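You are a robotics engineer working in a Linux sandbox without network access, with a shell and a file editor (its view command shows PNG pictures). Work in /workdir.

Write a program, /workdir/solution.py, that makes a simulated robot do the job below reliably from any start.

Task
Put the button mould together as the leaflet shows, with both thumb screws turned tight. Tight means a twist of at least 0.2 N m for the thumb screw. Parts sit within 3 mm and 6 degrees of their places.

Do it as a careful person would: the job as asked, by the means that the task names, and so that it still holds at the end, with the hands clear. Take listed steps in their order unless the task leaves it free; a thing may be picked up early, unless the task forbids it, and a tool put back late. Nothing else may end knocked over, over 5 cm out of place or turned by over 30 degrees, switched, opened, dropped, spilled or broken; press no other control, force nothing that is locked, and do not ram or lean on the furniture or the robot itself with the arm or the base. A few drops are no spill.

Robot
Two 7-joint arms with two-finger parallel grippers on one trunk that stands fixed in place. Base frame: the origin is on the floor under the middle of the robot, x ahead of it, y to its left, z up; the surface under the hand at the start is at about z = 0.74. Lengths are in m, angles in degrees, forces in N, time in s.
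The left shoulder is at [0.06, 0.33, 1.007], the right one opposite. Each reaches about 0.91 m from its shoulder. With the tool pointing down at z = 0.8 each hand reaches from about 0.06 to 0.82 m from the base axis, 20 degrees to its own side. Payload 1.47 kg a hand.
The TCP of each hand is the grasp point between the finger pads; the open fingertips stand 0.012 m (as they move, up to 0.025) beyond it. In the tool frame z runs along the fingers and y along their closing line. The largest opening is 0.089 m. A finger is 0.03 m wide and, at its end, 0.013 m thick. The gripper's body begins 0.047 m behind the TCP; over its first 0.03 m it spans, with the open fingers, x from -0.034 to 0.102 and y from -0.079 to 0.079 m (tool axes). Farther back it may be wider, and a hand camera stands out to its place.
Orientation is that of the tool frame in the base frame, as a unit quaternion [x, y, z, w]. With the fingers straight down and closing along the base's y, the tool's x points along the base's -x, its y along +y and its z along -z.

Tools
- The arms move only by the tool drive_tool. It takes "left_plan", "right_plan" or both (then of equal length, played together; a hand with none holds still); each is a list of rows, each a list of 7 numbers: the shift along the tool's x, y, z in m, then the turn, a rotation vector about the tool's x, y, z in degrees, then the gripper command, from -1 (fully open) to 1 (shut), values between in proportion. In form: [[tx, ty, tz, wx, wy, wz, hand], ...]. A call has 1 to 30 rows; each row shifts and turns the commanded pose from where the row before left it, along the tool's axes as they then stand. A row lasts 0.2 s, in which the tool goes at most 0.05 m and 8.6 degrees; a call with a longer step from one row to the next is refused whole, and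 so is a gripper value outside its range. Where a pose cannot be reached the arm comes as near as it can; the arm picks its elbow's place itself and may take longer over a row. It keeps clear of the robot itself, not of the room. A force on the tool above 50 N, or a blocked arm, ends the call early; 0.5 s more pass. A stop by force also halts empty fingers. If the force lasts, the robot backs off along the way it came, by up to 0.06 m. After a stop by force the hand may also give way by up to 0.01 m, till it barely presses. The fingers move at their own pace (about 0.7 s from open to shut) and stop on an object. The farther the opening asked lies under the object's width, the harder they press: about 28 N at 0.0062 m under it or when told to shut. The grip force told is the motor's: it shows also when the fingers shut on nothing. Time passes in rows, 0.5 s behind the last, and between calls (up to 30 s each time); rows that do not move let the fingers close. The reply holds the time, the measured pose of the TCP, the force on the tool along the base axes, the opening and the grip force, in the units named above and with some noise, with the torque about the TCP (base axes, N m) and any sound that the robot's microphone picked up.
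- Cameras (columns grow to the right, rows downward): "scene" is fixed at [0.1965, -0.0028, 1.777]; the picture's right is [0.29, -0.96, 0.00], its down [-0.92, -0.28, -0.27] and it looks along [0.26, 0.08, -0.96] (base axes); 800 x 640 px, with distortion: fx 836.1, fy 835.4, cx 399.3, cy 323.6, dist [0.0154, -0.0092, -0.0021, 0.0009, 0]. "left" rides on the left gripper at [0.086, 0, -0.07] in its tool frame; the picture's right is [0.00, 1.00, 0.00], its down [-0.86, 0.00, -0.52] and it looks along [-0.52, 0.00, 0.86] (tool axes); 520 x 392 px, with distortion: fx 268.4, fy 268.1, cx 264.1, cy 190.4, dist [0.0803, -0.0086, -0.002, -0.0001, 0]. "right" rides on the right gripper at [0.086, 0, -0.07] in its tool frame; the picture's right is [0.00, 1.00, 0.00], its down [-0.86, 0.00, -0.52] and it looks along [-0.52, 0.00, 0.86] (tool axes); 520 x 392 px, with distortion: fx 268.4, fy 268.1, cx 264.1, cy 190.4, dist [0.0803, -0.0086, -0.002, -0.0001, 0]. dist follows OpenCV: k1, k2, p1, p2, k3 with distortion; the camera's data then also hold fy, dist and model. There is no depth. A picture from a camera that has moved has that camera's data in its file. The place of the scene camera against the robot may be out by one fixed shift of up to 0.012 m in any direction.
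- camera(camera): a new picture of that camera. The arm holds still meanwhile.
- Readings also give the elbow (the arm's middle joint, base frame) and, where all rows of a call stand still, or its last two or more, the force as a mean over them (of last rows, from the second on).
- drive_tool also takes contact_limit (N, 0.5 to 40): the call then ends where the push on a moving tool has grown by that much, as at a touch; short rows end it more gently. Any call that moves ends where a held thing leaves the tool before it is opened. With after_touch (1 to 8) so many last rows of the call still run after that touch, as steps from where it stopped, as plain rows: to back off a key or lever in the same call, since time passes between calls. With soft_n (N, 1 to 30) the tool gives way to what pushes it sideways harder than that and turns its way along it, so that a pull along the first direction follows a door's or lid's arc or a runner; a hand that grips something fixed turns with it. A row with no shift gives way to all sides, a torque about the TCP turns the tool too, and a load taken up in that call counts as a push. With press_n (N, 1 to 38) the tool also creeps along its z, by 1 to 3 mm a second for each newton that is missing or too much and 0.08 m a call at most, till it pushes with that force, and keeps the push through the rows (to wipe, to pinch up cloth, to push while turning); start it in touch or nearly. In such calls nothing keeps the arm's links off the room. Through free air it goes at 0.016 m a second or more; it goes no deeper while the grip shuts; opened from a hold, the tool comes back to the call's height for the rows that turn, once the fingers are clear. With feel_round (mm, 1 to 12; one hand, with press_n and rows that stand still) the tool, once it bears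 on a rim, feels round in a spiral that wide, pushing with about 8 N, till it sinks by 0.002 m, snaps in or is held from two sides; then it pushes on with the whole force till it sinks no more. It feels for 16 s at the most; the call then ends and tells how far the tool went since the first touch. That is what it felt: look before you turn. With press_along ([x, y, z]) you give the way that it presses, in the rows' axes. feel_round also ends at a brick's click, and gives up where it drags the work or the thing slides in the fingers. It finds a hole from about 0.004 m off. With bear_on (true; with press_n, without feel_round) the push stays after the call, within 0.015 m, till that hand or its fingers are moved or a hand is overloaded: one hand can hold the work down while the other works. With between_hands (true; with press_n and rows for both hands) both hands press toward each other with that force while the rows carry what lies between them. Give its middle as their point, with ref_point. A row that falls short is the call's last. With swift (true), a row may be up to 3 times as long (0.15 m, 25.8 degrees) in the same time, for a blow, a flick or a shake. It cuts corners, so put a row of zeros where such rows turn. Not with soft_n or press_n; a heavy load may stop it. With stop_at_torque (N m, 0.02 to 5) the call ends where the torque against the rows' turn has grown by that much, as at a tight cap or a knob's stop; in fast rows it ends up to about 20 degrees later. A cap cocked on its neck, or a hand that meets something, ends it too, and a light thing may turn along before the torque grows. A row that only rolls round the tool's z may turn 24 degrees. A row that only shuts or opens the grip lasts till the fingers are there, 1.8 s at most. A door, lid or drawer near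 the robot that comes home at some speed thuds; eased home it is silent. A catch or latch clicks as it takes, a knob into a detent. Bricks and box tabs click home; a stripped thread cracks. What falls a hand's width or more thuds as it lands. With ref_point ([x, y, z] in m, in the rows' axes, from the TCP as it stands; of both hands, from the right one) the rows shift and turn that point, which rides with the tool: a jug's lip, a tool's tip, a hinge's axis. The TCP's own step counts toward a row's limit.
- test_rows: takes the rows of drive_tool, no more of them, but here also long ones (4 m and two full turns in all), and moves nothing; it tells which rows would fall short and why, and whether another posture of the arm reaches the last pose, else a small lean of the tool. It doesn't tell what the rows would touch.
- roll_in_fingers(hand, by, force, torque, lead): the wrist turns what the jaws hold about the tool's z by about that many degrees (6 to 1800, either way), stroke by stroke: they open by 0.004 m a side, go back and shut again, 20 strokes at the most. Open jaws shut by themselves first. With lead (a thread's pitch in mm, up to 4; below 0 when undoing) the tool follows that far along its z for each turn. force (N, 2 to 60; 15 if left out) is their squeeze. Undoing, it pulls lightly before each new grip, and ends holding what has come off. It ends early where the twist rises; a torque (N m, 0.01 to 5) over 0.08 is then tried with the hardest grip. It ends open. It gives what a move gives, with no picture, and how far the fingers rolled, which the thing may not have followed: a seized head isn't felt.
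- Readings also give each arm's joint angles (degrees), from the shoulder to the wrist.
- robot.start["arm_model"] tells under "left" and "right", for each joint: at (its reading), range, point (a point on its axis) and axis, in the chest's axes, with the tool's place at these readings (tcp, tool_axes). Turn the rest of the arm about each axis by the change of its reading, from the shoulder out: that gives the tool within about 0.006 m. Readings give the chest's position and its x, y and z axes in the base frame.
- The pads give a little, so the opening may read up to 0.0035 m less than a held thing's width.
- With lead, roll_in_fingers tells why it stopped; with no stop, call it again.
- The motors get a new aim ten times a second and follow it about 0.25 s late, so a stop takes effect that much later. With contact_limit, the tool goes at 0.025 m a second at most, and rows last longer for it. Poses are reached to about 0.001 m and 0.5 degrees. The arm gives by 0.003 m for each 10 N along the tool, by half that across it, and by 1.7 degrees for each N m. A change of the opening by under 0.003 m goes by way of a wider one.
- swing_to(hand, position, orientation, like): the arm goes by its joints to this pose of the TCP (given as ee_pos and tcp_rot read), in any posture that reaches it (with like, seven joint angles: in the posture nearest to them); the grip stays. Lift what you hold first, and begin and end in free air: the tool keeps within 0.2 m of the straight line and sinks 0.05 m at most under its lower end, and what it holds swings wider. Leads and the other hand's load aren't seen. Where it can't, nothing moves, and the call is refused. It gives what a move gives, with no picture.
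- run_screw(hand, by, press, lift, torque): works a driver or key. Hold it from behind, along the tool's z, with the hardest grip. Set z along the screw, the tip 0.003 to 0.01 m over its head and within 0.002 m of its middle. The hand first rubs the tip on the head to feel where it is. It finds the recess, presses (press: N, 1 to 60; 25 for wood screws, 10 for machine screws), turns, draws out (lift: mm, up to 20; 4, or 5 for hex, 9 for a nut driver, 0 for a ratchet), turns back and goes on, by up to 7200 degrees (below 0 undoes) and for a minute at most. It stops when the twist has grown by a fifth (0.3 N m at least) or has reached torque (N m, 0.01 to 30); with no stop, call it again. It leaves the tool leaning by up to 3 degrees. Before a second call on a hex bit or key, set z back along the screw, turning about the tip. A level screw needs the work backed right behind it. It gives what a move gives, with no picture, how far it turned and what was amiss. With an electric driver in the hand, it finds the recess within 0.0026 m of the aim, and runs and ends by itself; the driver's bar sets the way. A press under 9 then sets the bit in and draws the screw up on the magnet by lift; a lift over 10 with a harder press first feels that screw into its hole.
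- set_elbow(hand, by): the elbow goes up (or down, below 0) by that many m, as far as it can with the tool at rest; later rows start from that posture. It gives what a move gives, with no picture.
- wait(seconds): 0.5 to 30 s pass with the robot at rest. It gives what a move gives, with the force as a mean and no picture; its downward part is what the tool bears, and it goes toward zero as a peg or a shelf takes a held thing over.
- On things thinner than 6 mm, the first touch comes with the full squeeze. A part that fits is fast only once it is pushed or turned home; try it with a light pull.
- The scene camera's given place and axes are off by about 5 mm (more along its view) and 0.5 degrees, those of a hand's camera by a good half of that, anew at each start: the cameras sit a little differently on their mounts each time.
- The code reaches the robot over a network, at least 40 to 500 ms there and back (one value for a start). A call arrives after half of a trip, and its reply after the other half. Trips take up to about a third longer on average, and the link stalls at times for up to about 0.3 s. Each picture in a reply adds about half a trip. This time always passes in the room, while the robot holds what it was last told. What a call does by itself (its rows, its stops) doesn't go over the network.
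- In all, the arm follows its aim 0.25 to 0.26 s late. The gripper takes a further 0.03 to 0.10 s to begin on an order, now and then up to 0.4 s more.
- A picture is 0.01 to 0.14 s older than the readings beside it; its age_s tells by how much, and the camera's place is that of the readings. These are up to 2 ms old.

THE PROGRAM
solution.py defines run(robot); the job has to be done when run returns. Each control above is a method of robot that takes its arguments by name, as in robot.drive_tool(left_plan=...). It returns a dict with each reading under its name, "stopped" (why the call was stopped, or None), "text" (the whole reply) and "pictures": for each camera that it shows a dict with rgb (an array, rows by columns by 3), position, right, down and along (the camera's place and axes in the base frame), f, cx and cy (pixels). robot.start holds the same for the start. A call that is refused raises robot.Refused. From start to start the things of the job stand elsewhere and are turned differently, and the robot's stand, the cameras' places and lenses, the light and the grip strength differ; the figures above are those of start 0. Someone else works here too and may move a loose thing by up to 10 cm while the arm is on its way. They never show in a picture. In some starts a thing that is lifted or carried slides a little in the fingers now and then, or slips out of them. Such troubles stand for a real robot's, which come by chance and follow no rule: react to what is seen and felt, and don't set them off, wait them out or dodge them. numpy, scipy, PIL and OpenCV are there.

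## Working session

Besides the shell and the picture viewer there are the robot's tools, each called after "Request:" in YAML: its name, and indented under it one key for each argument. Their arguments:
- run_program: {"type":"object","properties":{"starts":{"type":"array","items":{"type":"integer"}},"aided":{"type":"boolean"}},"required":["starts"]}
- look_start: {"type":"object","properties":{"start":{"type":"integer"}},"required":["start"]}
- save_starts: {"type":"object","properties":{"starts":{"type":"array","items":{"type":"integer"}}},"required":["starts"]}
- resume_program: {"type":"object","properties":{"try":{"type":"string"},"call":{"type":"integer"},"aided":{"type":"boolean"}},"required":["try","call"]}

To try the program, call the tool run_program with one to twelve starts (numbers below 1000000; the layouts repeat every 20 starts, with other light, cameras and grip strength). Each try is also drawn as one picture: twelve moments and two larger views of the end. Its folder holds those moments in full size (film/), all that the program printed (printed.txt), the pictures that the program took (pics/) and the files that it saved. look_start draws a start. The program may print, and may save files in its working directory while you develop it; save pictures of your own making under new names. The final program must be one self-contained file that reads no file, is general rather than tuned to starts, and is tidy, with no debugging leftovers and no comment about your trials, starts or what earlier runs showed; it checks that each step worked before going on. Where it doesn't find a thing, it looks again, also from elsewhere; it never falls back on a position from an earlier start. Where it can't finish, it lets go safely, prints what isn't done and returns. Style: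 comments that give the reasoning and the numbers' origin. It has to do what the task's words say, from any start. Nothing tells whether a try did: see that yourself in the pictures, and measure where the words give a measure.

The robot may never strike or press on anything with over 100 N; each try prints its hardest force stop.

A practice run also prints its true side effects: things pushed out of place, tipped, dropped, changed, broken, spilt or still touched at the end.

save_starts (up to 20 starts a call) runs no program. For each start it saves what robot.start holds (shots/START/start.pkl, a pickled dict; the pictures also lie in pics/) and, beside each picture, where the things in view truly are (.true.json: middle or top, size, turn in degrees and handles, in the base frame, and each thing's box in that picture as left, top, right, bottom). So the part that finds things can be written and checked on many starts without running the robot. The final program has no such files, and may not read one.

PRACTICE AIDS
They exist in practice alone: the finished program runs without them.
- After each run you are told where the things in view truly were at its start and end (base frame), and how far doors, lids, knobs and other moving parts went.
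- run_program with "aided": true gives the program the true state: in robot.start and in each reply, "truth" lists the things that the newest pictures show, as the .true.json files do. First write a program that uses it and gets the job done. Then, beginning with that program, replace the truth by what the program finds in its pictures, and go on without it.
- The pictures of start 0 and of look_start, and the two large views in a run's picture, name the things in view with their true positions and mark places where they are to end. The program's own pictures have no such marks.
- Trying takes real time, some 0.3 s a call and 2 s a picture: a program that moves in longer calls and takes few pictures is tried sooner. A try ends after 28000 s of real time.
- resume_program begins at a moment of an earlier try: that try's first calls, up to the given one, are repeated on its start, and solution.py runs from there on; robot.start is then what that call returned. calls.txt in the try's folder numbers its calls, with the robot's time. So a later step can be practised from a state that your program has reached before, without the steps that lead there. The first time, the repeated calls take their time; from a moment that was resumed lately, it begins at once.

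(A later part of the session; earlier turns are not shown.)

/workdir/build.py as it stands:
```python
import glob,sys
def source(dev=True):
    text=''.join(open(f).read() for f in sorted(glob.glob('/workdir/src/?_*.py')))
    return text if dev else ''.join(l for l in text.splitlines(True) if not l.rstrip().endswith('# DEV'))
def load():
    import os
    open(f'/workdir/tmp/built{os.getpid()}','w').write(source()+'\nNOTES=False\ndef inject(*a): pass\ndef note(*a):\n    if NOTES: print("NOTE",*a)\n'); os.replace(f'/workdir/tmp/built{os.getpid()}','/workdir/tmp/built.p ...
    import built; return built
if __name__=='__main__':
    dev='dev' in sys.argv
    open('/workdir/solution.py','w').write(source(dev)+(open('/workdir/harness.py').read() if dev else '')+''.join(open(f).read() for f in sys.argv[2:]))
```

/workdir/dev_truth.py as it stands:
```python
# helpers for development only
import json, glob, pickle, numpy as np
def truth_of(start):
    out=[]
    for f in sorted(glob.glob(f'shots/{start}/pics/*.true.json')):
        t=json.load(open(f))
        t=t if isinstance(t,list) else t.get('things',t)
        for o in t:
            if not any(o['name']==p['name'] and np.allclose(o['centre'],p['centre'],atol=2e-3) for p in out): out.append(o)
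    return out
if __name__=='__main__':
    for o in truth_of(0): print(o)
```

Request:
run_program:
  starts: [120,121,122,123,124,125,126,127,128,129]

```text
start 120: the program ran to its end; ended at 1046 s after 422 calls; force stops 0; side effects: none; picture: runs/028_start120/film.png
truly, at the start (base frame, m): guide pillar middle [0.437, 0.333, 0.778], turned 88.0 degrees; copper core middle [0.345, 0.411, 0.773], turned 32.0 degrees; die spring middle [0.568, 0.367, 0.751], turned -17.0 degrees; guide pillar middle [0.436, 0.286, 0.778], turned 88.0 degrees; copper core middle [0.476, 0.418, 0.773], turned 136.0 degrees; die spring middle [0.341, 0.058, 0.751], turned -76.0 degrees; guide pillar middle [0.434, 0.239, 0.778], turned 88.0 degrees; copper core middle [0.565, 0.304, 0.773], turned 81.0 degrees; die spring middle [0.573, 0.195, 0.751], turned -153.0 degrees; guide pillar middle [0.433, 0.192, 0.778], turned 88.0 degrees; copper core middle [0.54, 0.133, 0.773], turned 44.0 degrees; die spring middle [0.328, 0.281, 0.751], turned 146.0 degrees; brass locating pin middle [0.569, 0.005, 0.771], turned 85.0 degrees; stripper plate middle [0.431, -0.311, 0.777], turned -118.0 degrees; thumb screw middle [0.353, 0.189, 0.75], turned -53.0 degrees; thumb screw middle [0.605, -0.181, 0.75], turned 10.0 degrees
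truly, at the end (base frame, m): guide pillar middle [0.4, -0.076, 0.798], turned -8.0 degrees; die spring middle [0.4, -0.075, 0.791], turned -91.0 degrees; copper core middle [0.416, -0.041, 0.793], turned 46.0 degrees; die spring middle [0.48, -0.077, 0.791], turned -166.0 degrees; stripper plate middle [0.44, -0.01, 0.824], turned -91.0 degrees; thumb screw middle [0.44, -0.076, 0.812], turned 26.0 degrees; plate rest middle [0.431, -0.311, 0.747], turned -118.0 degrees; tip cushion middle [0.4, -0.585, 0.747], turned 90.0 degrees; empty jug shell middle [0.573, -0.602, 0.84], turned -70.0 degrees; centring ring middle [0.405, -0.7, 0.746], turned -60.0 degrees
While fitting pillar 4: a swing of the left arm was stopped: stopped (left hand): the held thing left the tool; the commanded pose is now the measured one.
The mould is assembled and both screws are tight.

start 121: the program ran to its end; ended at 928 s after 389 calls; force stops 0; side effects: none; picture: runs/028_start121/film.png
truly, at the start (base frame, m): guide pillar middle [0.541, 0.341, 0.778], turned 87.0 degrees; copper core middle [0.464, 0.185, 0.773], turned 124.0 degrees; die spring middle [0.466, 0.357, 0.751], turned 153.0 degrees; guide pillar middle [0.538, 0.294, 0.778], turned 87.0 degrees; copper core middle [0.446, 0.087, 0.773], turned 91.0 degrees; die spring middle [0.656, 0.204, 0.751], turned 144.0 degrees; guide pillar middle [0.535, 0.248, 0.778], turned 87.0 degrees; copper core middle [0.664, 0.123, 0.773], turned -140.0 degrees; die spring middle [0.445, 0.252, 0.751], turned -113.0 degrees; guide pillar middle [0.533, 0.201, 0.778], turned 87.0 degrees; copper core middle [0.6, -0.154, 0.773], turned 32.0 degrees; die spring middle [0.807, 0.398, 0.751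], turned 117.0 degrees; brass locating pin middle [0.679, -0.076, 0.771], turned 92.0 degrees; stripper plate middle [0.515, -0.295, 0.777], turned -62.0 degrees; thumb screw middle [0.674, -0.22, 0.75], turned 4.0 degrees; thumb screw middle [0.428, 0.008, 0.75], turned -26.0 degrees
truly, at the end (base frame, m): guide pillar middle [0.5, -0.076, 0.798], turned 15.0 degrees; copper core middle [0.516, 0.021, 0.793], turned 108.0 degrees; guide pillar middle [0.5, 0.056, 0.798], turned 45.0 degrees; copper core middle [0.564, 0.021, 0.793], turned 91.0 degrees; guide pillar middle [0.58, -0.076, 0.798], turned 75.0 degrees; copper core middle [0.516, -0.041, 0.793], turned -153.0 degrees; guide pillar middle [0.58, 0.056, 0.798], turned 15.0 degrees; copper core middle [0.564, -0.041, 0.793], turned 47.0 degrees; brass locating pin middle [0.496, -0.01, 0.791], turned 149.0 degrees; stripper plate middle [0.541, -0.01, 0.824], turned -90.0 degrees; thumb screw middle [0.54, -0.076, 0.812], turned 124.0 degrees; thumb screw middle [0.54, 0.056, 0.812], turned 133.0 degrees; plate rest middle [0.515, -0.295, 0.747], turned -62.0 degrees; tip cushion middle [0.5, -0.585, 0.747], turned 90.0 degrees; parts block middle [0.565, 0.27, 0.749], turned -94.0 degrees
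The mould is assembled and both screws are tight.

start 122: the program ran to its end; ended at 969 s after 386 calls; force stops 0; side effects: none; picture: runs/028_start122/film.png
truly, at the start (base frame, m): guide pillar middle [0.395, 0.368, 0.778], turned 96.0 degrees; copper core middle [0.559, 0.356, 0.773], turned -17.0 degrees; die spring middle [0.504, 0.471, 0.751], turned 83.0 degrees; guide pillar middle [0.4, 0.321, 0.778], turned 96.0 degrees; copper core middle [0.617, 0.056, 0.773], turned -153.0 degrees; die spring middle [0.622, 0.343, 0.751], turned 64.0 degrees; guide pillar middle [0.405, 0.274, 0.778], turned 96.0 degrees; copper core middle [0.312, 0.258, 0.773], turned -18.0 degrees; die spring middle [0.35, 0.484, 0.751], turned 173.0 degrees; guide pillar middle [0.41, 0.228, 0.778], turned 96.0 degrees; copper core middle [0.353, 0.427, 0.773], turned 130.0 degrees; die spring middle [0.616, -0.013, 0.751], turned -85.0 degrees; brass locating pin middle [0.515, 0.068, 0.771], turned 93.0 degrees; stripper plate middle [0.408, -0.229, 0.777], turned -97.0 degrees; thumb screw middle [0.567, 0.252, 0.75], turned -115.0 degrees; thumb screw middle [0.277, 0.081, 0.75], turned -150.0 degrees
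truly, at the end (base frame, m): guide pillar middle [0.35, -0.026, 0.798], turned 45.0 degrees; copper core middle [0.366, 0.071, 0.793], turned -62.0 degrees; guide pillar middle [0.35, 0.106, 0.798], turned 56.0 degrees; copper core middle [0.413, 0.072, 0.793], turned -168.0 degrees; guide pillar middle [0.43, -0.026, 0.798], turned 76.0 degrees; copper core middle [0.414, 0.009, 0.793], turned -48.0 degrees; guide pillar middle [0.43, 0.106, 0.798], turned 60.0 degrees; copper core middle [0.366, 0.009, 0.793], turned 55.0 degrees; brass locating pin middle [0.346, 0.04, 0.791], turned 32.0 degrees; stripper plate middle [0.391, 0.041, 0.824], turned -90.0 degrees; thumb screw middle [0.39, 0.106, 0.812], turned 90.0 degrees; thumb screw middle [0.39, -0.026, 0.812], turned -34.0 degrees; tip cushion middle [0.35, -0.535, 0.747], turned 90.0 degrees; parts block middle [0.43, 0.301, 0.749], turned -84.0 degrees; plate rest middle [0.408, -0.229, 0.747], turned -97.0 degrees; centring ring middle [0.355, -0.65, 0.746], turned -60.0 degrees
The mould is assembled and both screws are tight.

start 123: the program ran to its end; ended at 923 s after 415 calls; force stops 0; side effects: none; picture: runs/028_start123/film.png
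truly, at the start (base frame, m): guide pillar middle [0.346, 0.293, 0.778], turned 99.0 degrees; copper core middle [0.523, 0.363, 0.773], turned 64.0 degrees; die spring middle [0.479, 0.301, 0.751], turned -170.0 degrees; guide pillar middle [0.353, 0.247, 0.778], turned 99.0 degrees; copper core middle [0.591, 0.048, 0.773], turned -56.0 degrees; die spring middle [0.625, 0.339, 0.751], turned 50.0 degrees; guide pillar middle [0.36, 0.201, 0.778], turned 99.0 degrees; copper core middle [0.292, -0.107, 0.773], turned -179.0 degrees; die spring middle [0.538, 0.096, 0.751], turned 112.0 degrees; guide pillar middle [0.367, 0.154, 0.778], turned 99.0 degrees; copper core middle [0.598, -0.041, 0.773], turned 155.0 degrees; die spring middle [0.269, 0.318, 0.751], turned -177.0 degrees; brass locating pin middle [0.535, -0.103, 0.771], turned 86.0 degrees; stripper plate middle [0.357, -0.316, 0.777], turned -89.0 degrees; thumb screw middle [0.581, 0.143, 0.75], turned 180.0 degrees; thumb screw middle [0.514, 0.179, 0.75], turned -33.0 degrees
truly, at the end (base frame, m): guide pillar middle [0.35, -0.076, 0.798], turned 42.0 degrees; copper core middle [0.366, -0.041, 0.793], turned -26.0 degrees; guide pillar middle [0.35, 0.056, 0.798], turned 59.0 degrees; copper core middle [0.366, 0.022, 0.793], turned -56.0 degrees; die spring middle [0.35, -0.076, 0.791], turned -10.0 degrees; guide pillar middle [0.43, -0.076, 0.798], turned 76.0 degrees; copper core middle [0.414, 0.021, 0.793], turned -179.0 degrees; guide pillar middle [0.43, 0.056, 0.798], turned 46.0 degrees; copper core middle [0.414, -0.041, 0.793], turned 170.0 degrees; brass locating pin middle [0.346, -0.01, 0.791], turned 102.0 degrees; stripper plate middle [0.39, -0.01, 0.824], turned -90.0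 degrees; thumb screw middle [0.39, -0.076, 0.812], turned -115.0 degrees; thumb screw middle [0.39, 0.056, 0.812], turned 75.0 degrees; parts block middle [0.384, 0.228, 0.749], turned -81.0 degrees; plate rest middle [0.357, -0.316, 0.747], turned -89.0 degrees; empty jug shell middle [0.523, -0.602, 0.84], turned -70.0 degrees
The mould is assembled and both screws are tight.

start 124: the program ran to its end; ended at 1099 s after 431 calls; force stops 0; side effects: none; picture: runs/028_start124/film.png
truly, at the start (base frame, m): guide pillar middle [0.533, 0.292, 0.778], turned 84.0 degrees; copper core middle [0.686, 0.225, 0.773], turned 46.0 degrees; die spring middle [0.695, 0.084, 0.751], turned -24.0 degrees; guide pillar middle [0.528, 0.245, 0.778], turned 84.0 degrees; copper core middle [0.676, 0.166, 0.773], turned -171.0 degrees; die spring middle [0.559, 0.356, 0.751], turned -33.0 degrees; guide pillar middle [0.524, 0.198, 0.778], turned 84.0 degrees; copper core middle [0.664, 0.287, 0.773], turned -37.0 degrees; die spring middle [0.607, 0.374, 0.751], turned -163.0 degrees; guide pillar middle [0.519, 0.152, 0.778], turned 84.0 degrees; copper core middle [0.763, 0.0, 0.773], turned -103.0 degrees; die spring middle [0.455, 0.386, 0.751], turned 61.0 degrees; brass locating pin middle [0.678, -0.13, 0.771], turned 93.0 degrees; stripper plate middle [0.557, -0.315, 0.777], turned -66.0 degrees; thumb screw middle [0.442, 0.189, 0.75], turned -32.0 degrees; thumb screw middle [0.494, -0.157, 0.75], turned -63.0 degrees
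truly, at the end (base frame, m): guide pillar middle [0.5, -0.076, 0.798], turned 47.0 degrees; copper core middle [0.516, 0.021, 0.793], turned 32.0 degrees; die spring middle [0.58, 0.056, 0.791], turned -84.0 degrees; guide pillar middle [0.5, 0.056, 0.798], turned 60.0 degrees; copper core middle [0.564, 0.021, 0.793], turned 174.0 degrees; guide pillar middle [0.58, -0.076, 0.798], turned 60.0 degrees; copper core middle [0.516, -0.041, 0.793], turned -111.0 degrees; guide pillar middle [0.58, 0.056, 0.798], turned 15.0 degrees; copper core middle [0.564, -0.041, 0.793], turned -103.0 degrees; die spring middle [0.5, 0.055, 0.791], turned 46.0 degrees; brass locating pin middle [0.496, -0.01, 0.791], turned 105.0 degrees; stripper plate middle [0.54, -0.01, 0.824], turned -90.0 degrees; thumb screw middle [0.54, 0.056, 0.812], turned 131.0 degrees; thumb screw middle [0.54, -0.076, 0.812], turned -42.0 degrees; tip cushion middle [0.5, -0.585, 0.747], turned 90.0 degrees; plate rest middle [0.558, -0.316, 0.747], turned -66.0 degrees
The mould is assembled and both screws are tight.

start 125: the program ran to its end; ended at 1172 s after 486 calls; force stops 0; side effects: none; picture: runs/028_start125/film.png
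truly, at the start (base frame, m): guide pillar middle [0.322, 0.38, 0.778], turned 90.0 degrees; copper core middle [0.306, 0.173, 0.773], turned -124.0 degrees; die spring middle [0.462, 0.217, 0.751], turned 164.0 degrees; guide pillar middle [0.322, 0.333, 0.778], turned 90.0 degrees; copper core middle [0.46, 0.313, 0.773], turned 99.0 degrees; die spring middle [0.368, 0.17, 0.751], turned -140.0 degrees; guide pillar middle [0.322, 0.286, 0.778], turned 90.0 degrees; copper core middle [0.262, 0.264, 0.773], turned 122.0 degrees; die spring middle [0.472, 0.158, 0.751], turned 109.0 degrees; guide pillar middle [0.322, 0.239, 0.778], turned 90.0 degrees; copper core middle [0.522, 0.345, 0.773], turned -162.0 degrees; die spring middle [0.246, 0.16, 0.751], turned 54.0 degrees; brass locating pin middle [0.473, 0.021, 0.771], turned 85.0 degrees; stripper plate middle [0.471, -0.169, 0.777], turned -101.0 degrees; thumb screw middle [0.521, 0.181, 0.75], turned 161.0 degrees; thumb screw middle [0.539, 0.021, 0.75], turned 10.0 degrees
truly, at the end (base frame, m): guide pillar middle [0.3, -0.026, 0.798], turned -34.0 degrees; copper core middle [0.364, 0.071, 0.793], turned -139.0 degrees; guide pillar middle [0.3, 0.106, 0.798], turned -105.0 degrees; copper core middle [0.316, 0.071, 0.793], turned 50.0 degrees; guide pillar middle [0.38, -0.026, 0.798], turned 45.0 degrees; copper core middle [0.364, 0.009, 0.793], turned 92.0 degrees; die spring middle [0.379, -0.025, 0.791], turned 63.0 degrees; guide pillar middle [0.38, 0.106, 0.798], turned 58.0 degrees; copper core middle [0.316, 0.009, 0.793], turned 138.0 degrees; die spring middle [0.3, -0.026, 0.791], turned -127.0 degrees; brass locating pin middle [0.296, 0.04, 0.791], turned 32.0 degrees;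 stripper plate middle [0.34, 0.04, 0.824], turned -90.0 degrees; thumb screw middle [0.34, 0.106, 0.812], turned -42.0 degrees; thumb screw middle [0.34, -0.026, 0.812], turned 25.0 degrees; empty jug shell middle [0.474, -0.552, 0.84], turned -70.0 degrees; parts block middle [0.349, 0.31, 0.749], turned -90.0 degrees
While fitting core 1: the core stopped 19 mm short of its seat.
While fitting spring 4: the spring stopped 32 mm short of its seat.
The mould is assembled and both screws are tight.

start 126: the program ran to its end; ended at 1089 s after 483 calls; force stops 0; side effects: none; picture: runs/028_start126/film.png
truly, at the start (base frame, m): guide pillar middle [0.322, 0.33, 0.778], turned 90.0 degrees; copper core middle [0.237, 0.178, 0.773], turned 116.0 degrees; die spring middle [0.433, 0.169, 0.751], turned 15.0 degrees; guide pillar middle [0.322, 0.283, 0.778], turned 90.0 degrees; copper core middle [0.487, 0.108, 0.773], turned -77.0 degrees; die spring middle [0.519, 0.155, 0.751], turned 85.0 degrees; guide pillar middle [0.322, 0.236, 0.778], turned 90.0 degrees; copper core middle [0.565, 0.226, 0.773], turned -36.0 degrees; die spring middle [0.25, 0.108, 0.751], turned -33.0 degrees; guide pillar middle [0.322, 0.189, 0.778], turned 90.0 degrees; copper core middle [0.225, 0.264, 0.773], turned -106.0 degrees; die spring middle [0.304, 0.126, 0.751], turned 160.0 degrees; brass locating pin middle [0.518, -0.055, 0.771], turned 70.0 degrees; stripper plate middle [0.318, -0.304, 0.777], turned -115.0 degrees; thumb screw middle [0.555, 0.304, 0.75], turned -171.0 degrees; thumb screw middle [0.243, -0.124, 0.75], turned -164.0 degrees
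truly, at the end (base frame, m): guide pillar middle [0.3, -0.076, 0.798], turned 14.0 degrees; copper core middle [0.364, -0.041, 0.793], turned 101.0 degrees; copper core middle [0.364, 0.021, 0.793], turned -92.0 degrees; die spring middle [0.299, -0.076, 0.791], turned 39.0 degrees; guide pillar middle [0.38, -0.076, 0.798], turned 60.0 degrees; copper core middle [0.316, -0.041, 0.793], turned -80.0 degrees; die spring middle [0.38, -0.076, 0.791], turned -56.0 degrees; guide pillar middle [0.38, 0.056, 0.798], turned 11.0 degrees; copper core middle [0.316, 0.021, 0.793], turned -65.0 degrees; brass locating pin middle [0.296, -0.01, 0.791], turned 90.0 degrees; stripper plate middle [0.34, -0.01, 0.824], turned -90.0 degrees; thumb screw middle [0.34, -0.076, 0.812], turned 42.0 degrees; empty jug shell middle [0.473, -0.602, 0.84], turned -70.0 degrees; parts block middle [0.35, 0.261, 0.749], turned -90.0 degrees; plate rest middle [0.318, -0.304, 0.747], turned -115.0 degrees; tip cushion middle [0.3, -0.585, 0.747], turned 90.0 degrees
While fitting thumb screw 1: a swing of the right arm was stopped: stopped (right hand): the held thing left the tool; the commanded pose is now the measured one.
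While fitting thumb screw 1: a swing of the right arm was stopped: stopped (right hand): the held thing left the tool; the commanded pose is now the measured one.
The mould is assembled and both screws are tight.

start 127: the program ran to its end; ended at 1239 s after 420 calls; force stops 0; side effects: none; picture: runs/028_start127/film.png
truly, at the start (base frame, m): guide pillar middle [0.354, 0.337, 0.778], turned 90.0 degrees; copper core middle [0.29, 0.236, 0.773], turned 61.0 degrees; die spring middle [0.517, 0.321, 0.751], turned 47.0 degrees; guide pillar middle [0.353, 0.29, 0.778], turned 90.0 degrees; copper core middle [0.566, 0.304, 0.773], turned 117.0 degrees; die spring middle [0.36, 0.14, 0.751], turned 82.0 degrees; guide pillar middle [0.353, 0.243, 0.778], turned 90.0 degrees; copper core middle [0.474, 0.149, 0.773], turned -175.0 degrees; die spring middle [0.525, 0.151, 0.751], turned -175.0 degrees; guide pillar middle [0.352, 0.196, 0.778], turned 90.0 degrees; copper core middle [0.61, 0.105, 0.773], turned -137.0 degrees; die spring middle [0.557, 0.206, 0.751], turned -43.0 degrees; brass locating pin middle [0.52, 0.009, 0.771], turned 96.0 degrees; stripper plate middle [0.507, -0.241, 0.777], turned -71.0 degrees; thumb screw middle [0.488, 0.241, 0.75], turned 23.0 degrees; thumb screw middle [0.581, -0.057, 0.75], turned -7.0 degrees
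truly, at the end (base frame, m): guide pillar middle [0.35, -0.076, 0.798], turned 0.0 degrees; copper core middle [0.366, 0.021, 0.793], turned 46.0 degrees; die spring middle [0.35, -0.076, 0.791], turned -12.0 degrees; guide pillar middle [0.35, 0.056, 0.798], turned 45.0 degrees; copper core middle [0.366, -0.041, 0.793], turned 72.0 degrees; guide pillar middle [0.43, -0.076, 0.798], turned 105.0 degrees; copper core middle [0.414, 0.021, 0.793], turned 169.0 degrees; die spring middle [0.43, -0.075, 0.791], turned 169.0 degrees; guide pillar middle [0.43, 0.056, 0.798], turned 137.0 degrees; copper core middle [0.414, -0.041, 0.793], turned -166.0 degrees; die spring middle [0.349, 0.056, 0.791], turned -74.0 degrees; brass locating pin middle [0.346, -0.01, 0.791], turned 75.0 degrees; stripper plate middle [0.39, -0.01, 0.824], turned -90.0 degrees; thumb screw middle [0.39, 0.056, 0.812], turned 75.0 degrees; thumb screw middle [0.39, -0.076, 0.812], turned -26.0 degrees; parts block middle [0.381, 0.267, 0.749], turned -90.0 degrees
While fitting spring 1: the spring is not seen where it was.
The mould is assembled and both screws are tight.

start 128: the program ran to its end; ended at 1066 s after 385 calls; force stops 0; side effects: none; picture: runs/028_start128/film.png
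truly, at the start (base frame, m): guide pillar middle [0.394, 0.39, 0.778], turned 93.0 degrees; copper core middle [0.522, 0.279, 0.773], turned -112.0 degrees; die spring middle [0.62, 0.379, 0.751], turned -48.0 degrees; guide pillar middle [0.396, 0.343, 0.778], turned 93.0 degrees; copper core middle [0.634, 0.081, 0.773], turned 78.0 degrees; die spring middle [0.415, 0.51, 0.751], turned 147.0 degrees; guide pillar middle [0.399, 0.296, 0.778], turned 93.0 degrees; copper core middle [0.327, 0.206, 0.773], turned -6.0 degrees; die spring middle [0.327, 0.379, 0.751], turned 155.0 degrees; guide pillar middle [0.401, 0.249, 0.778], turned 93.0 degrees; copper core middle [0.619, 0.222, 0.773], turned -71.0 degrees; die spring middle [0.562, 0.229, 0.751], turned 86.0 degrees; brass locating pin middle [0.573, 0.047, 0.771], turned 85.0 degrees; stripper plate middle [0.467, -0.186, 0.777], turned -59.0 degrees; thumb screw middle [0.611, 0.16, 0.75], turned -85.0 degrees; thumb screw middle [0.658, 0.006, 0.75], turned -143.0 degrees
truly, at the end (base frame, m): guide pillar middle [0.4, 0.024, 0.798], turned 45.0 degrees; copper core middle [0.416, 0.121, 0.793], turned -141.0 degrees; guide pillar middle [0.4, 0.156, 0.798], turned 56.0 degrees; copper core middle [0.464, 0.059, 0.793], turned 63.0 degrees; guide pillar middle [0.48, 0.024, 0.798], turned 75.0 degrees; copper core middle [0.464, 0.121, 0.793], turned -9.0 degrees; guide pillar middle [0.48, 0.156, 0.798], turned 79.0 degrees; copper core middle [0.416, 0.059, 0.793], turned -86.0 degrees; brass locating pin middle [0.396, 0.09, 0.791], turned 75.0 degrees; stripper plate middle [0.439, 0.091, 0.824], turned -90.0 degrees; thumb screw middle [0.44, 0.156, 0.812], turned 81.0 degrees; thumb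 screw middle [0.44, 0.024, 0.812], turned -20.0 degrees; tip cushion middle [0.4, -0.485, 0.747], turned 90.0 degrees; empty jug shell middle [0.574, -0.502, 0.84], turned -70.0 degrees; parts block middle [0.425, 0.322, 0.749], turned -87.0 degrees; centring ring middle [0.405, -0.6, 0.746], turned -60.0 degrees
The mould is assembled and both screws are tight.

start 129: the program ran to its end; ended at 964 s after 398 calls; force stops 0; side effects: none; picture: runs/028_start129/film.png
truly, at the start (base frame, m): guide pillar middle [0.311, 0.385, 0.778], turned 91.0 degrees; copper core middle [0.232, 0.445, 0.773], turned 105.0 degrees; die spring middle [0.424, 0.219, 0.751], turned -69.0 degrees; guide pillar middle [0.312, 0.338, 0.778], turned 91.0 degrees; copper core middle [0.506, 0.259, 0.773], turned 133.0 degrees; die spring middle [0.553, 0.203, 0.751], turned 47.0 degrees; guide pillar middle [0.313, 0.291, 0.778], turned 91.0 degrees; copper core middle [0.642, 0.329, 0.773], turned -48.0 degrees; die spring middle [0.226, 0.335, 0.751], turned -175.0 degrees; guide pillar middle [0.314, 0.244, 0.778], turned 91.0 degrees; copper core middle [0.295, 0.191, 0.773], turned 148.0 degrees; die spring middle [0.612, 0.386, 0.751], turned -164.0 degrees; brass locating pin middle [0.468, 0.0, 0.771], turned 85.0 degrees; stripper plate middle [0.372, -0.199, 0.777], turned -118.0 degrees; thumb screw middle [0.553, 0.089, 0.75], turned 28.0 degrees; thumb screw middle [0.544, -0.03, 0.75], turned 131.0 degrees
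truly, at the end (base frame, m): guide pillar middle [0.3, -0.026, 0.798], turned 30.0 degrees; copper core middle [0.316, 0.071, 0.793], turned 75.0 degrees; guide pillar middle [0.3, 0.106, 0.798], turned 45.0 degrees; copper core middle [0.364, 0.009, 0.793], turned 88.0 degrees; die spring middle [0.38, -0.026, 0.791], turned 32.0 degrees; guide pillar middle [0.38, -0.026, 0.798], turned 91.0 degrees; copper core middle [0.316, 0.009, 0.793], turned -123.0 degrees; die spring middle [0.3, 0.106, 0.791], turned 140.0 degrees; guide pillar middle [0.38, 0.106, 0.798], turned 59.0 degrees; copper core middle [0.364, 0.071, 0.793], turned 133.0 degrees; brass locating pin middle [0.296, 0.04, 0.791], turned 120.0 degrees; stripper plate middle [0.339, 0.041, 0.824], turned -90.0 degrees; thumb screw middle [0.34, 0.106, 0.812], turned 44.0 degrees; thumb screw middle [0.34, -0.026, 0.812], turned -10.0 degrees; empty jug shell middle [0.473, -0.552, 0.84], turned -70.0 degrees; parts block middle [0.34, 0.316, 0.749], turned -89.0 degrees
The mould is assembled and both screws are tight.
```

```bash
cd /workdir && ls runs/028_start120 runs/028_start120/film && ls runs/028_start120/pics | tail -5 && tail -12 runs/028_start120/calls.txt | cut -c1-250
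```

```text
runs/028_start120:
calls.txt
film
film.png
pics
printed.txt
solution.py

runs/028_start120/film:
00_0s.png
01_31s.png
02_93s.png
03_120s.png
04_154s.png
05_194s.png
06_256s.png
07_339s.png
08_451s.png
09_558s.png
10_786s.png
11_1046s.png
461_right.png
463_right.json
463_right.png
465_right.json
465_right.png
411 1027.4 s camera
412 1028.8 s drive_tool
413 1030.1 s drive_tool
414 1031.4 s swing_to
415 1031.6 s camera
416 1034.4 s swing_to
417 1034.5 s camera
418 1037.4 s swing_to
419 1037.6 s camera
420 1042.8 s drive_tool
421 1044.1 s drive_tool
422 1046.2 s swing_to
```

View /workdir/runs/028_start120/film.png

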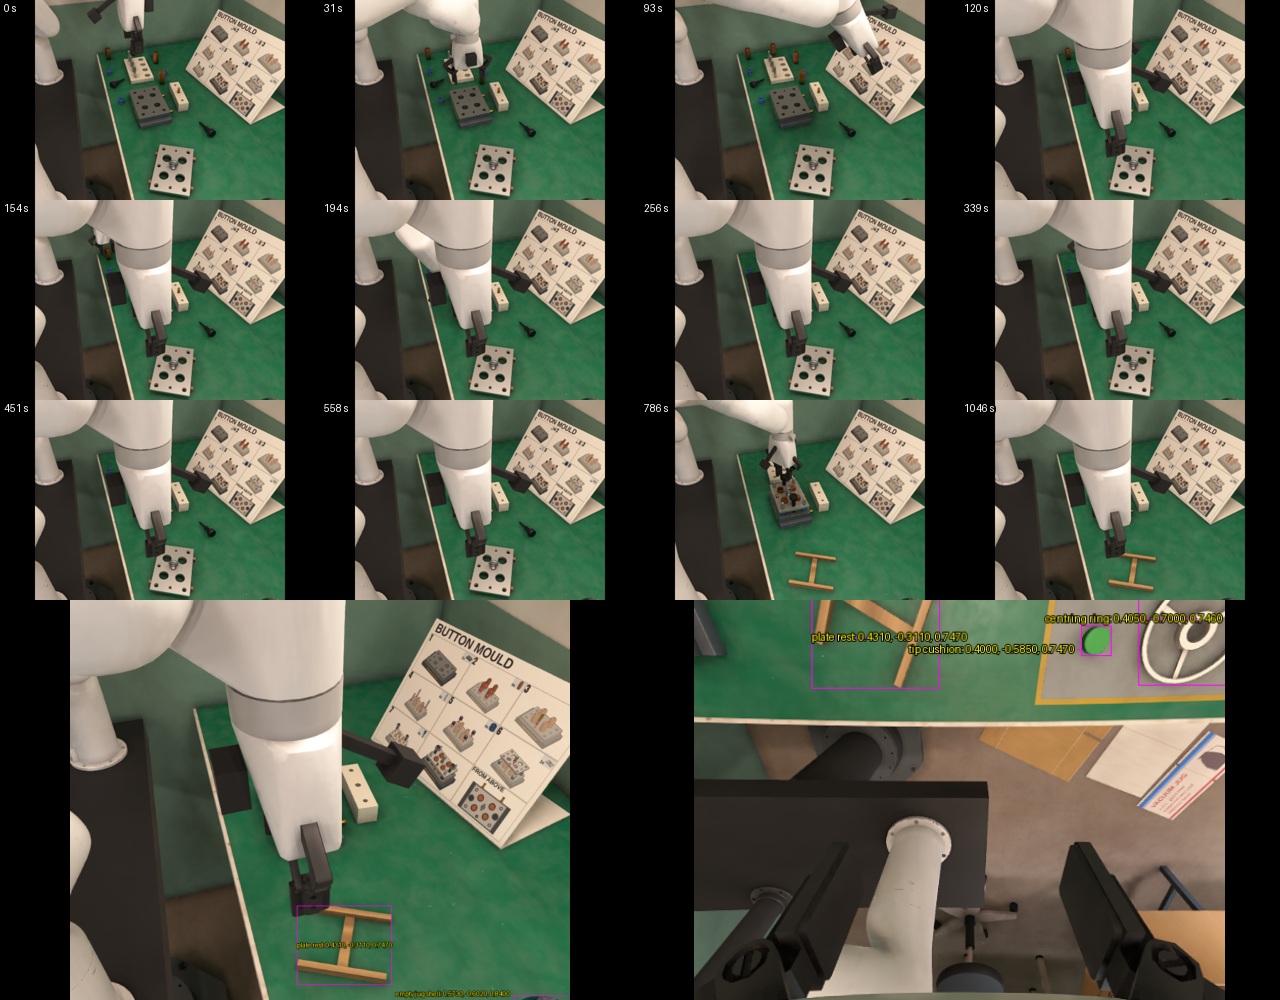

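```bash
cd /workdir && cat > tmp/ends.py <<'EOF'
import sys,glob,cv2,numpy as np
tiles=[]
for d in sorted(glob.glob(f'/workdir/runs/{sys.argv[1]}_start*')):
    ps=sorted(glob.glob(d+'/pics/*_left.png')+glob.glob(d+'/pics/*_right.png'),key=lambda p:int(p.split('/')[-1].split('_')[0]))
    im=cv2.imread(ps[-2])[20:300,100:430].copy(); cv2.putText(im,d[-3:],(5,20),0,.7,(0,255,255),2); tiles.append(im)
while len(tiles)%4: tiles.append(tiles[0]*0)
cv2.imwrite('/workdir/tmp/m.png',np.vstack([np.hstack(tiles[i:i+4]) for i in range(0,len(tiles),4)]))
EOF
python3 tmp/ends.py 028
```

```text
(no output)
```

View /workdir/tmp/m.png

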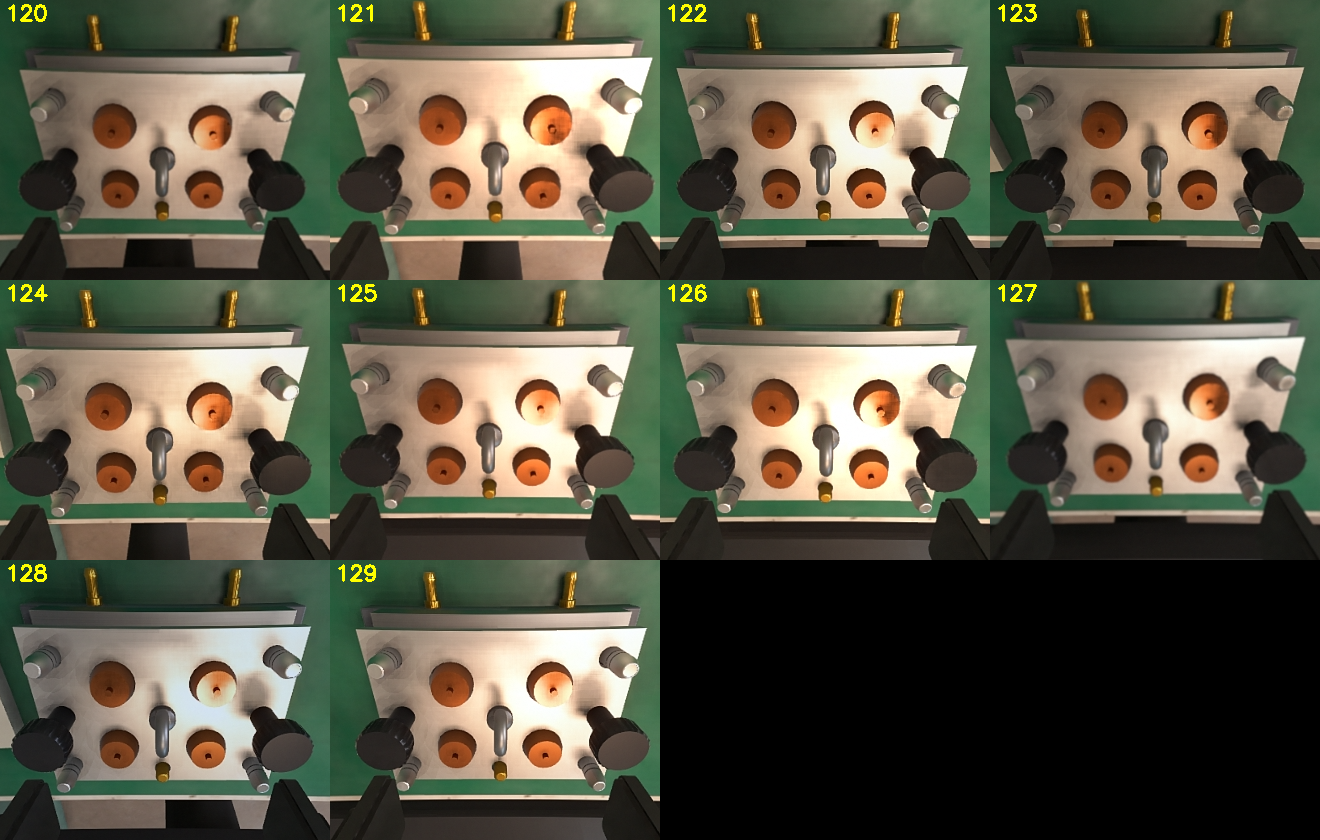

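```bash
cd /workdir && cat tmp/inject3.py harness.py; cat dev_world.py; cat tmp/t77.py
```

```text
# ---- drop tests: any kind, anywhere on the way
import random
COUNT = {}
def inject(job, thing, take, leave, depth):
    global RNG, DROPS
    if not COUNT:
        RNG = random.Random(str(job.robot.start['left_ee_pos']) + str(job.robot.start['right_force']))
        pool = [(n, k) for n, c in (('core', 4), ('pin', 1), ('pillar', 4), ('spring', 4), ('screw', 2), ('plate', 1)) for k in range(1, c + 1)]
        pool += [('pin', 1), ('screw', 1), ('screw', 2)]
        DROPS = {d: round(RNG.uniform(-.25, 1), 2) for d in RNG.sample(pool, 3)}
        print('drops', DROPS)
    name = thing.name.split()[-1]; COUNT[name] = COUNT.get(name, 0) + 1
    if (name, COUNT[name]) not in DROPS: return
    arm = take.arm; up = take.high[2, 3] - arm.pose[2, 3]; R = arm.pose[:3, :3]; f = DROPS[name, COUNT[name]]
    g = 1 - 2 * (arm.opening + .012) / WIDEST
    if f < 0:
        k = 2 + int(-f * 12); steps = [up / 4 * Z] * 4
    else:
        arm.rise(up)
        joints = arm.joints + f * (leave.joints - arm.joints)
        job.rest(job.other(arm))
        before = arm.joints + max(0, f - .15) * (leave.joints - arm.joints)
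        if not job.travel(arm, before, arm.forward(before[None])[0][0]): print('no way for the test'); return
        way = (leave.high - take.high)[:3, 3] * (1, 1, 0); step = unit(way) * min(.025, np.linalg.norm(way) * .08)
        R = arm.pose[:3, :3]; steps = [step] * 3; k = 2
    rows = [[*map(float, s @ R), 0, 0, 0, 1. if i < k - 1 else g] for i, s in enumerate(steps)]
    arm.call('drive_tool', **{arm.side + '_plan': rows}); arm.fingers(0)
    note('INJECTED', name, f)
    job.look(arm)
    raise Trouble(f'test drop of the {name}')


# ================================================================ development only
import pickle, sys, time, traceback
np.set_printoptions(suppress=True, precision=2, linewidth=200)
LOG = []

class Spy:
    def __init__(s, robot): s.r = robot; s.start = robot.start; s.Refused = robot.Refused; s.n = 0; s.f = open('trace.txt', 'w')
    def __getattr__(s, name):
        def call(**k):
            try: r = getattr(s.r, name)(**k)
            except s.Refused as e:
                print('  REFUSED', name, e, file=s.f, flush=True); raise
            s.n += 1
            LOG.append(dict(name=name, args=k, reply=dict(r), n=s.n))
            if name != 'camera':
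                h = k.get('hand') or ('left' if 'left_plan' in k else 'right')
                opts = {a: (np.round(b, 2).tolist() if isinstance(b, list) else b) for a, b in k.items() if not a.endswith('_plan') and a not in ('position', 'orientation', 'hand', 'like', 'press_along')}
                print(f"  #{s.n} {name} {h} t={r['time']}", np.array(r[h + '_ee_pos']) * 1000, 'F', r[h + '_force'], 'o', r[h + '_opening'], opts, '|', r['stopped'] or '', {a: b for a, b in r.items() if 'sound' in a or 'hear' in a or 'first touch' in a or 'rolled' in a} or '', file=s.f, flush=True)
            else: print(f"  #{s.n} camera {k['camera']}", file=s.f, flush=True)
            return r
        return call

def note(*a):
    print('NOTE', *a, file=SPY.f, flush=True)

def inject(*a): pass

_run = run
def run(robot):
    global SPY
    SPY = Spy(robot); t = time.time()
    try: _run(SPY)
    except Exception: traceback.print_exc(file=sys.stdout)
    pickle.dump([dict(name='start', reply=dict(robot.start), n=0)] + LOG, open('log.pkl', 'wb'))
    print('calls', SPY.n, 'sim', max([e['reply'].get('time', 0) for e in LOG] + [0]), 'real', round(time.time() - t), 'cpu', round(time.process_time()))
from dev_log import *
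from built import *
from dev_truth import truth_of
import os, json
os.chdir('/workdir')
np.set_printoptions(precision=2,suppress=True,linewidth=200)
def P(p): return f"({p[0,3]*1000:.1f},{p[1,3]*1000:.1f},{np.degrees(np.arctan2(p[1,0],p[0,0])):.1f})"
def world(run,want=None):
    """calibrated views and the room's blocks of a logged run (first 12 pictures)"""
    arms,V=logviews(run,want); room=Room(list(arms.values())); f=f'tmp/world_{run}.pkl'
    if os.path.exists(f):
        d=pickle.load(open(f,'rb'))
        for h,a in arms.items(): a.mount=d['mount'][h]
        room.front,room.wall,room.neighbour,room.leaflet=d['lim']; room.blocks={b:d['blocks'][b.name] for b in (BASE,PLATE,RACK,STAND) if b.name in d['blocks']}
        return room,V
    find_limits(room,V[:6]); find_block(room,V[:6],BASE)
    for a in arms.values(): fit([v for v in V[:12] if v.arm is a],BASE,room.blocks[BASE],SLIDE_AND_TURN,.008,calibrate=True)
    room.blocks[BASE],_=fit(V[6:12],BASE,room.blocks[BASE],SLIDE_AND_TURN,.002)
    for b in (PLATE,RACK,STAND): find_block(room,V[:6],b)
    pickle.dump(dict(mount={h:a.mount for h,a in arms.items()},lim=(room.front,room.wall,room.neighbour,room.leaflet),blocks={b.name:p for b,p in room.blocks.items()}),open(f,'wb'))
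    return room,V
NAMES={'copper core':CORE,'die spring':SPRING,'guide pillar':PILLAR,'brass locating pin':PIN,'thumb screw':SCREW}
def truth(start):
    T=truth_of(start%20+20)
    for o in truth_of(start%20):
        if not any(o['name']==p['name'] and np.allclose(o['centre'],p['centre'],atol=6e-3) for p in T): T.append(o)
    return T
RUNS=[f'012_start{s}' for s in (23,24,25,26,29,30,34,35)]
import re,glob
def calibrated(run):
    """views of a full run with the mounts from its trace"""
    arms,V=logviews(run)
    for m in re.finditer(r'NOTE calibrated (\w+) \d+ \S+ \[(.*?)\]',open(f'runs/{run}/trace.txt').read()): arms[m[1]].mount=np.array(m[2].split(),float)/1000
    return arms,V
def crop(v,centre,marks=(),r=45,k=4):
    c=v.project(centre[None])[0].round().astype(int); im=cv2.copyMakeBorder(bgr(v),99,99,99,99,0)
    im=cv2.resize(im[c[1]-r+99:c[1]+r+99,c[0]-r+99:c[0]+r+99],None,fx=k,fy=k,interpolation=cv2.INTER_CUBIC)
    for pts,col in marks:
        for p in (v.project(pts)-c+r+.5)*k: cv2.circle(im,tuple(p.round().astype(int)),1,col,-1)
    return im
def sheet(ims,name,cols=4):
    ims=list(ims)
    while len(ims)%cols: ims.append(0*ims[0])
    cv2.imwrite(name,np.vstack([np.hstack(ims[i:i+cols]) for i in range(0,len(ims),cols)]))
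def stock_room(run,upto=None):
    """room and first-pass views of a full run"""
    arms,V=calibrated(run); room=Room(list(arms.values())); T=open(f'runs/{run}/trace.txt').read()
    last=int(re.findall(r'#(\d+) camera',T.split('NOTE stock')[0])[-1]); V=[v for v in V if v.n<=last]
    find_limits(room,V[:4]); find_block(room,V[:4],BASE); room.blocks[BASE],_=fit(V[4:10],BASE,room.blocks[BASE],SLIDE_AND_TURN,.008)
    return room,V[10:]
import sys; sys.path.insert(0,'/workdir')
from dev_world import *
import built as B
ims=[]
for s,c in ((220,(.388,.431,.754)),(222,(.453,.497,.75)),(223,(.375,.14,.766)),(224,(.522,-.012,.811)),(225,(.431,-.035,.749))):
    run=f'027_start{s}'; T=open(f'runs/{run}/trace.txt').read(); last=int(re.findall(r'#(\d+) camera',T)[-1]); c=np.array(c)
    room,V=world(run,lambda n,arm:n>last-110 and apart(arm.pose[:3,3],c)<.2)
    V=[v for v in V[12:] if v.sees(c[None])[0]]; V.sort(key=lambda v:np.linalg.norm(v.place()[:3,3]-c)); print(s,[(v.n,np.round(v.tool[:3,3]*1000).tolist()) for v in V[:4]])
    row=[crop(v,c,r=70,k=2) for v in V[:4]]; ims+=row+[row[0]*0]*(4-len(row)); del room,V
sheet(ims,'tmp/m.png',4)
```

```bash
cd /workdir && python3 build.py dev tmp/inject3.py && df -h /workdir | tail -1
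```

```text
/dev/vda        252G  9.7G   72G  12% /
```

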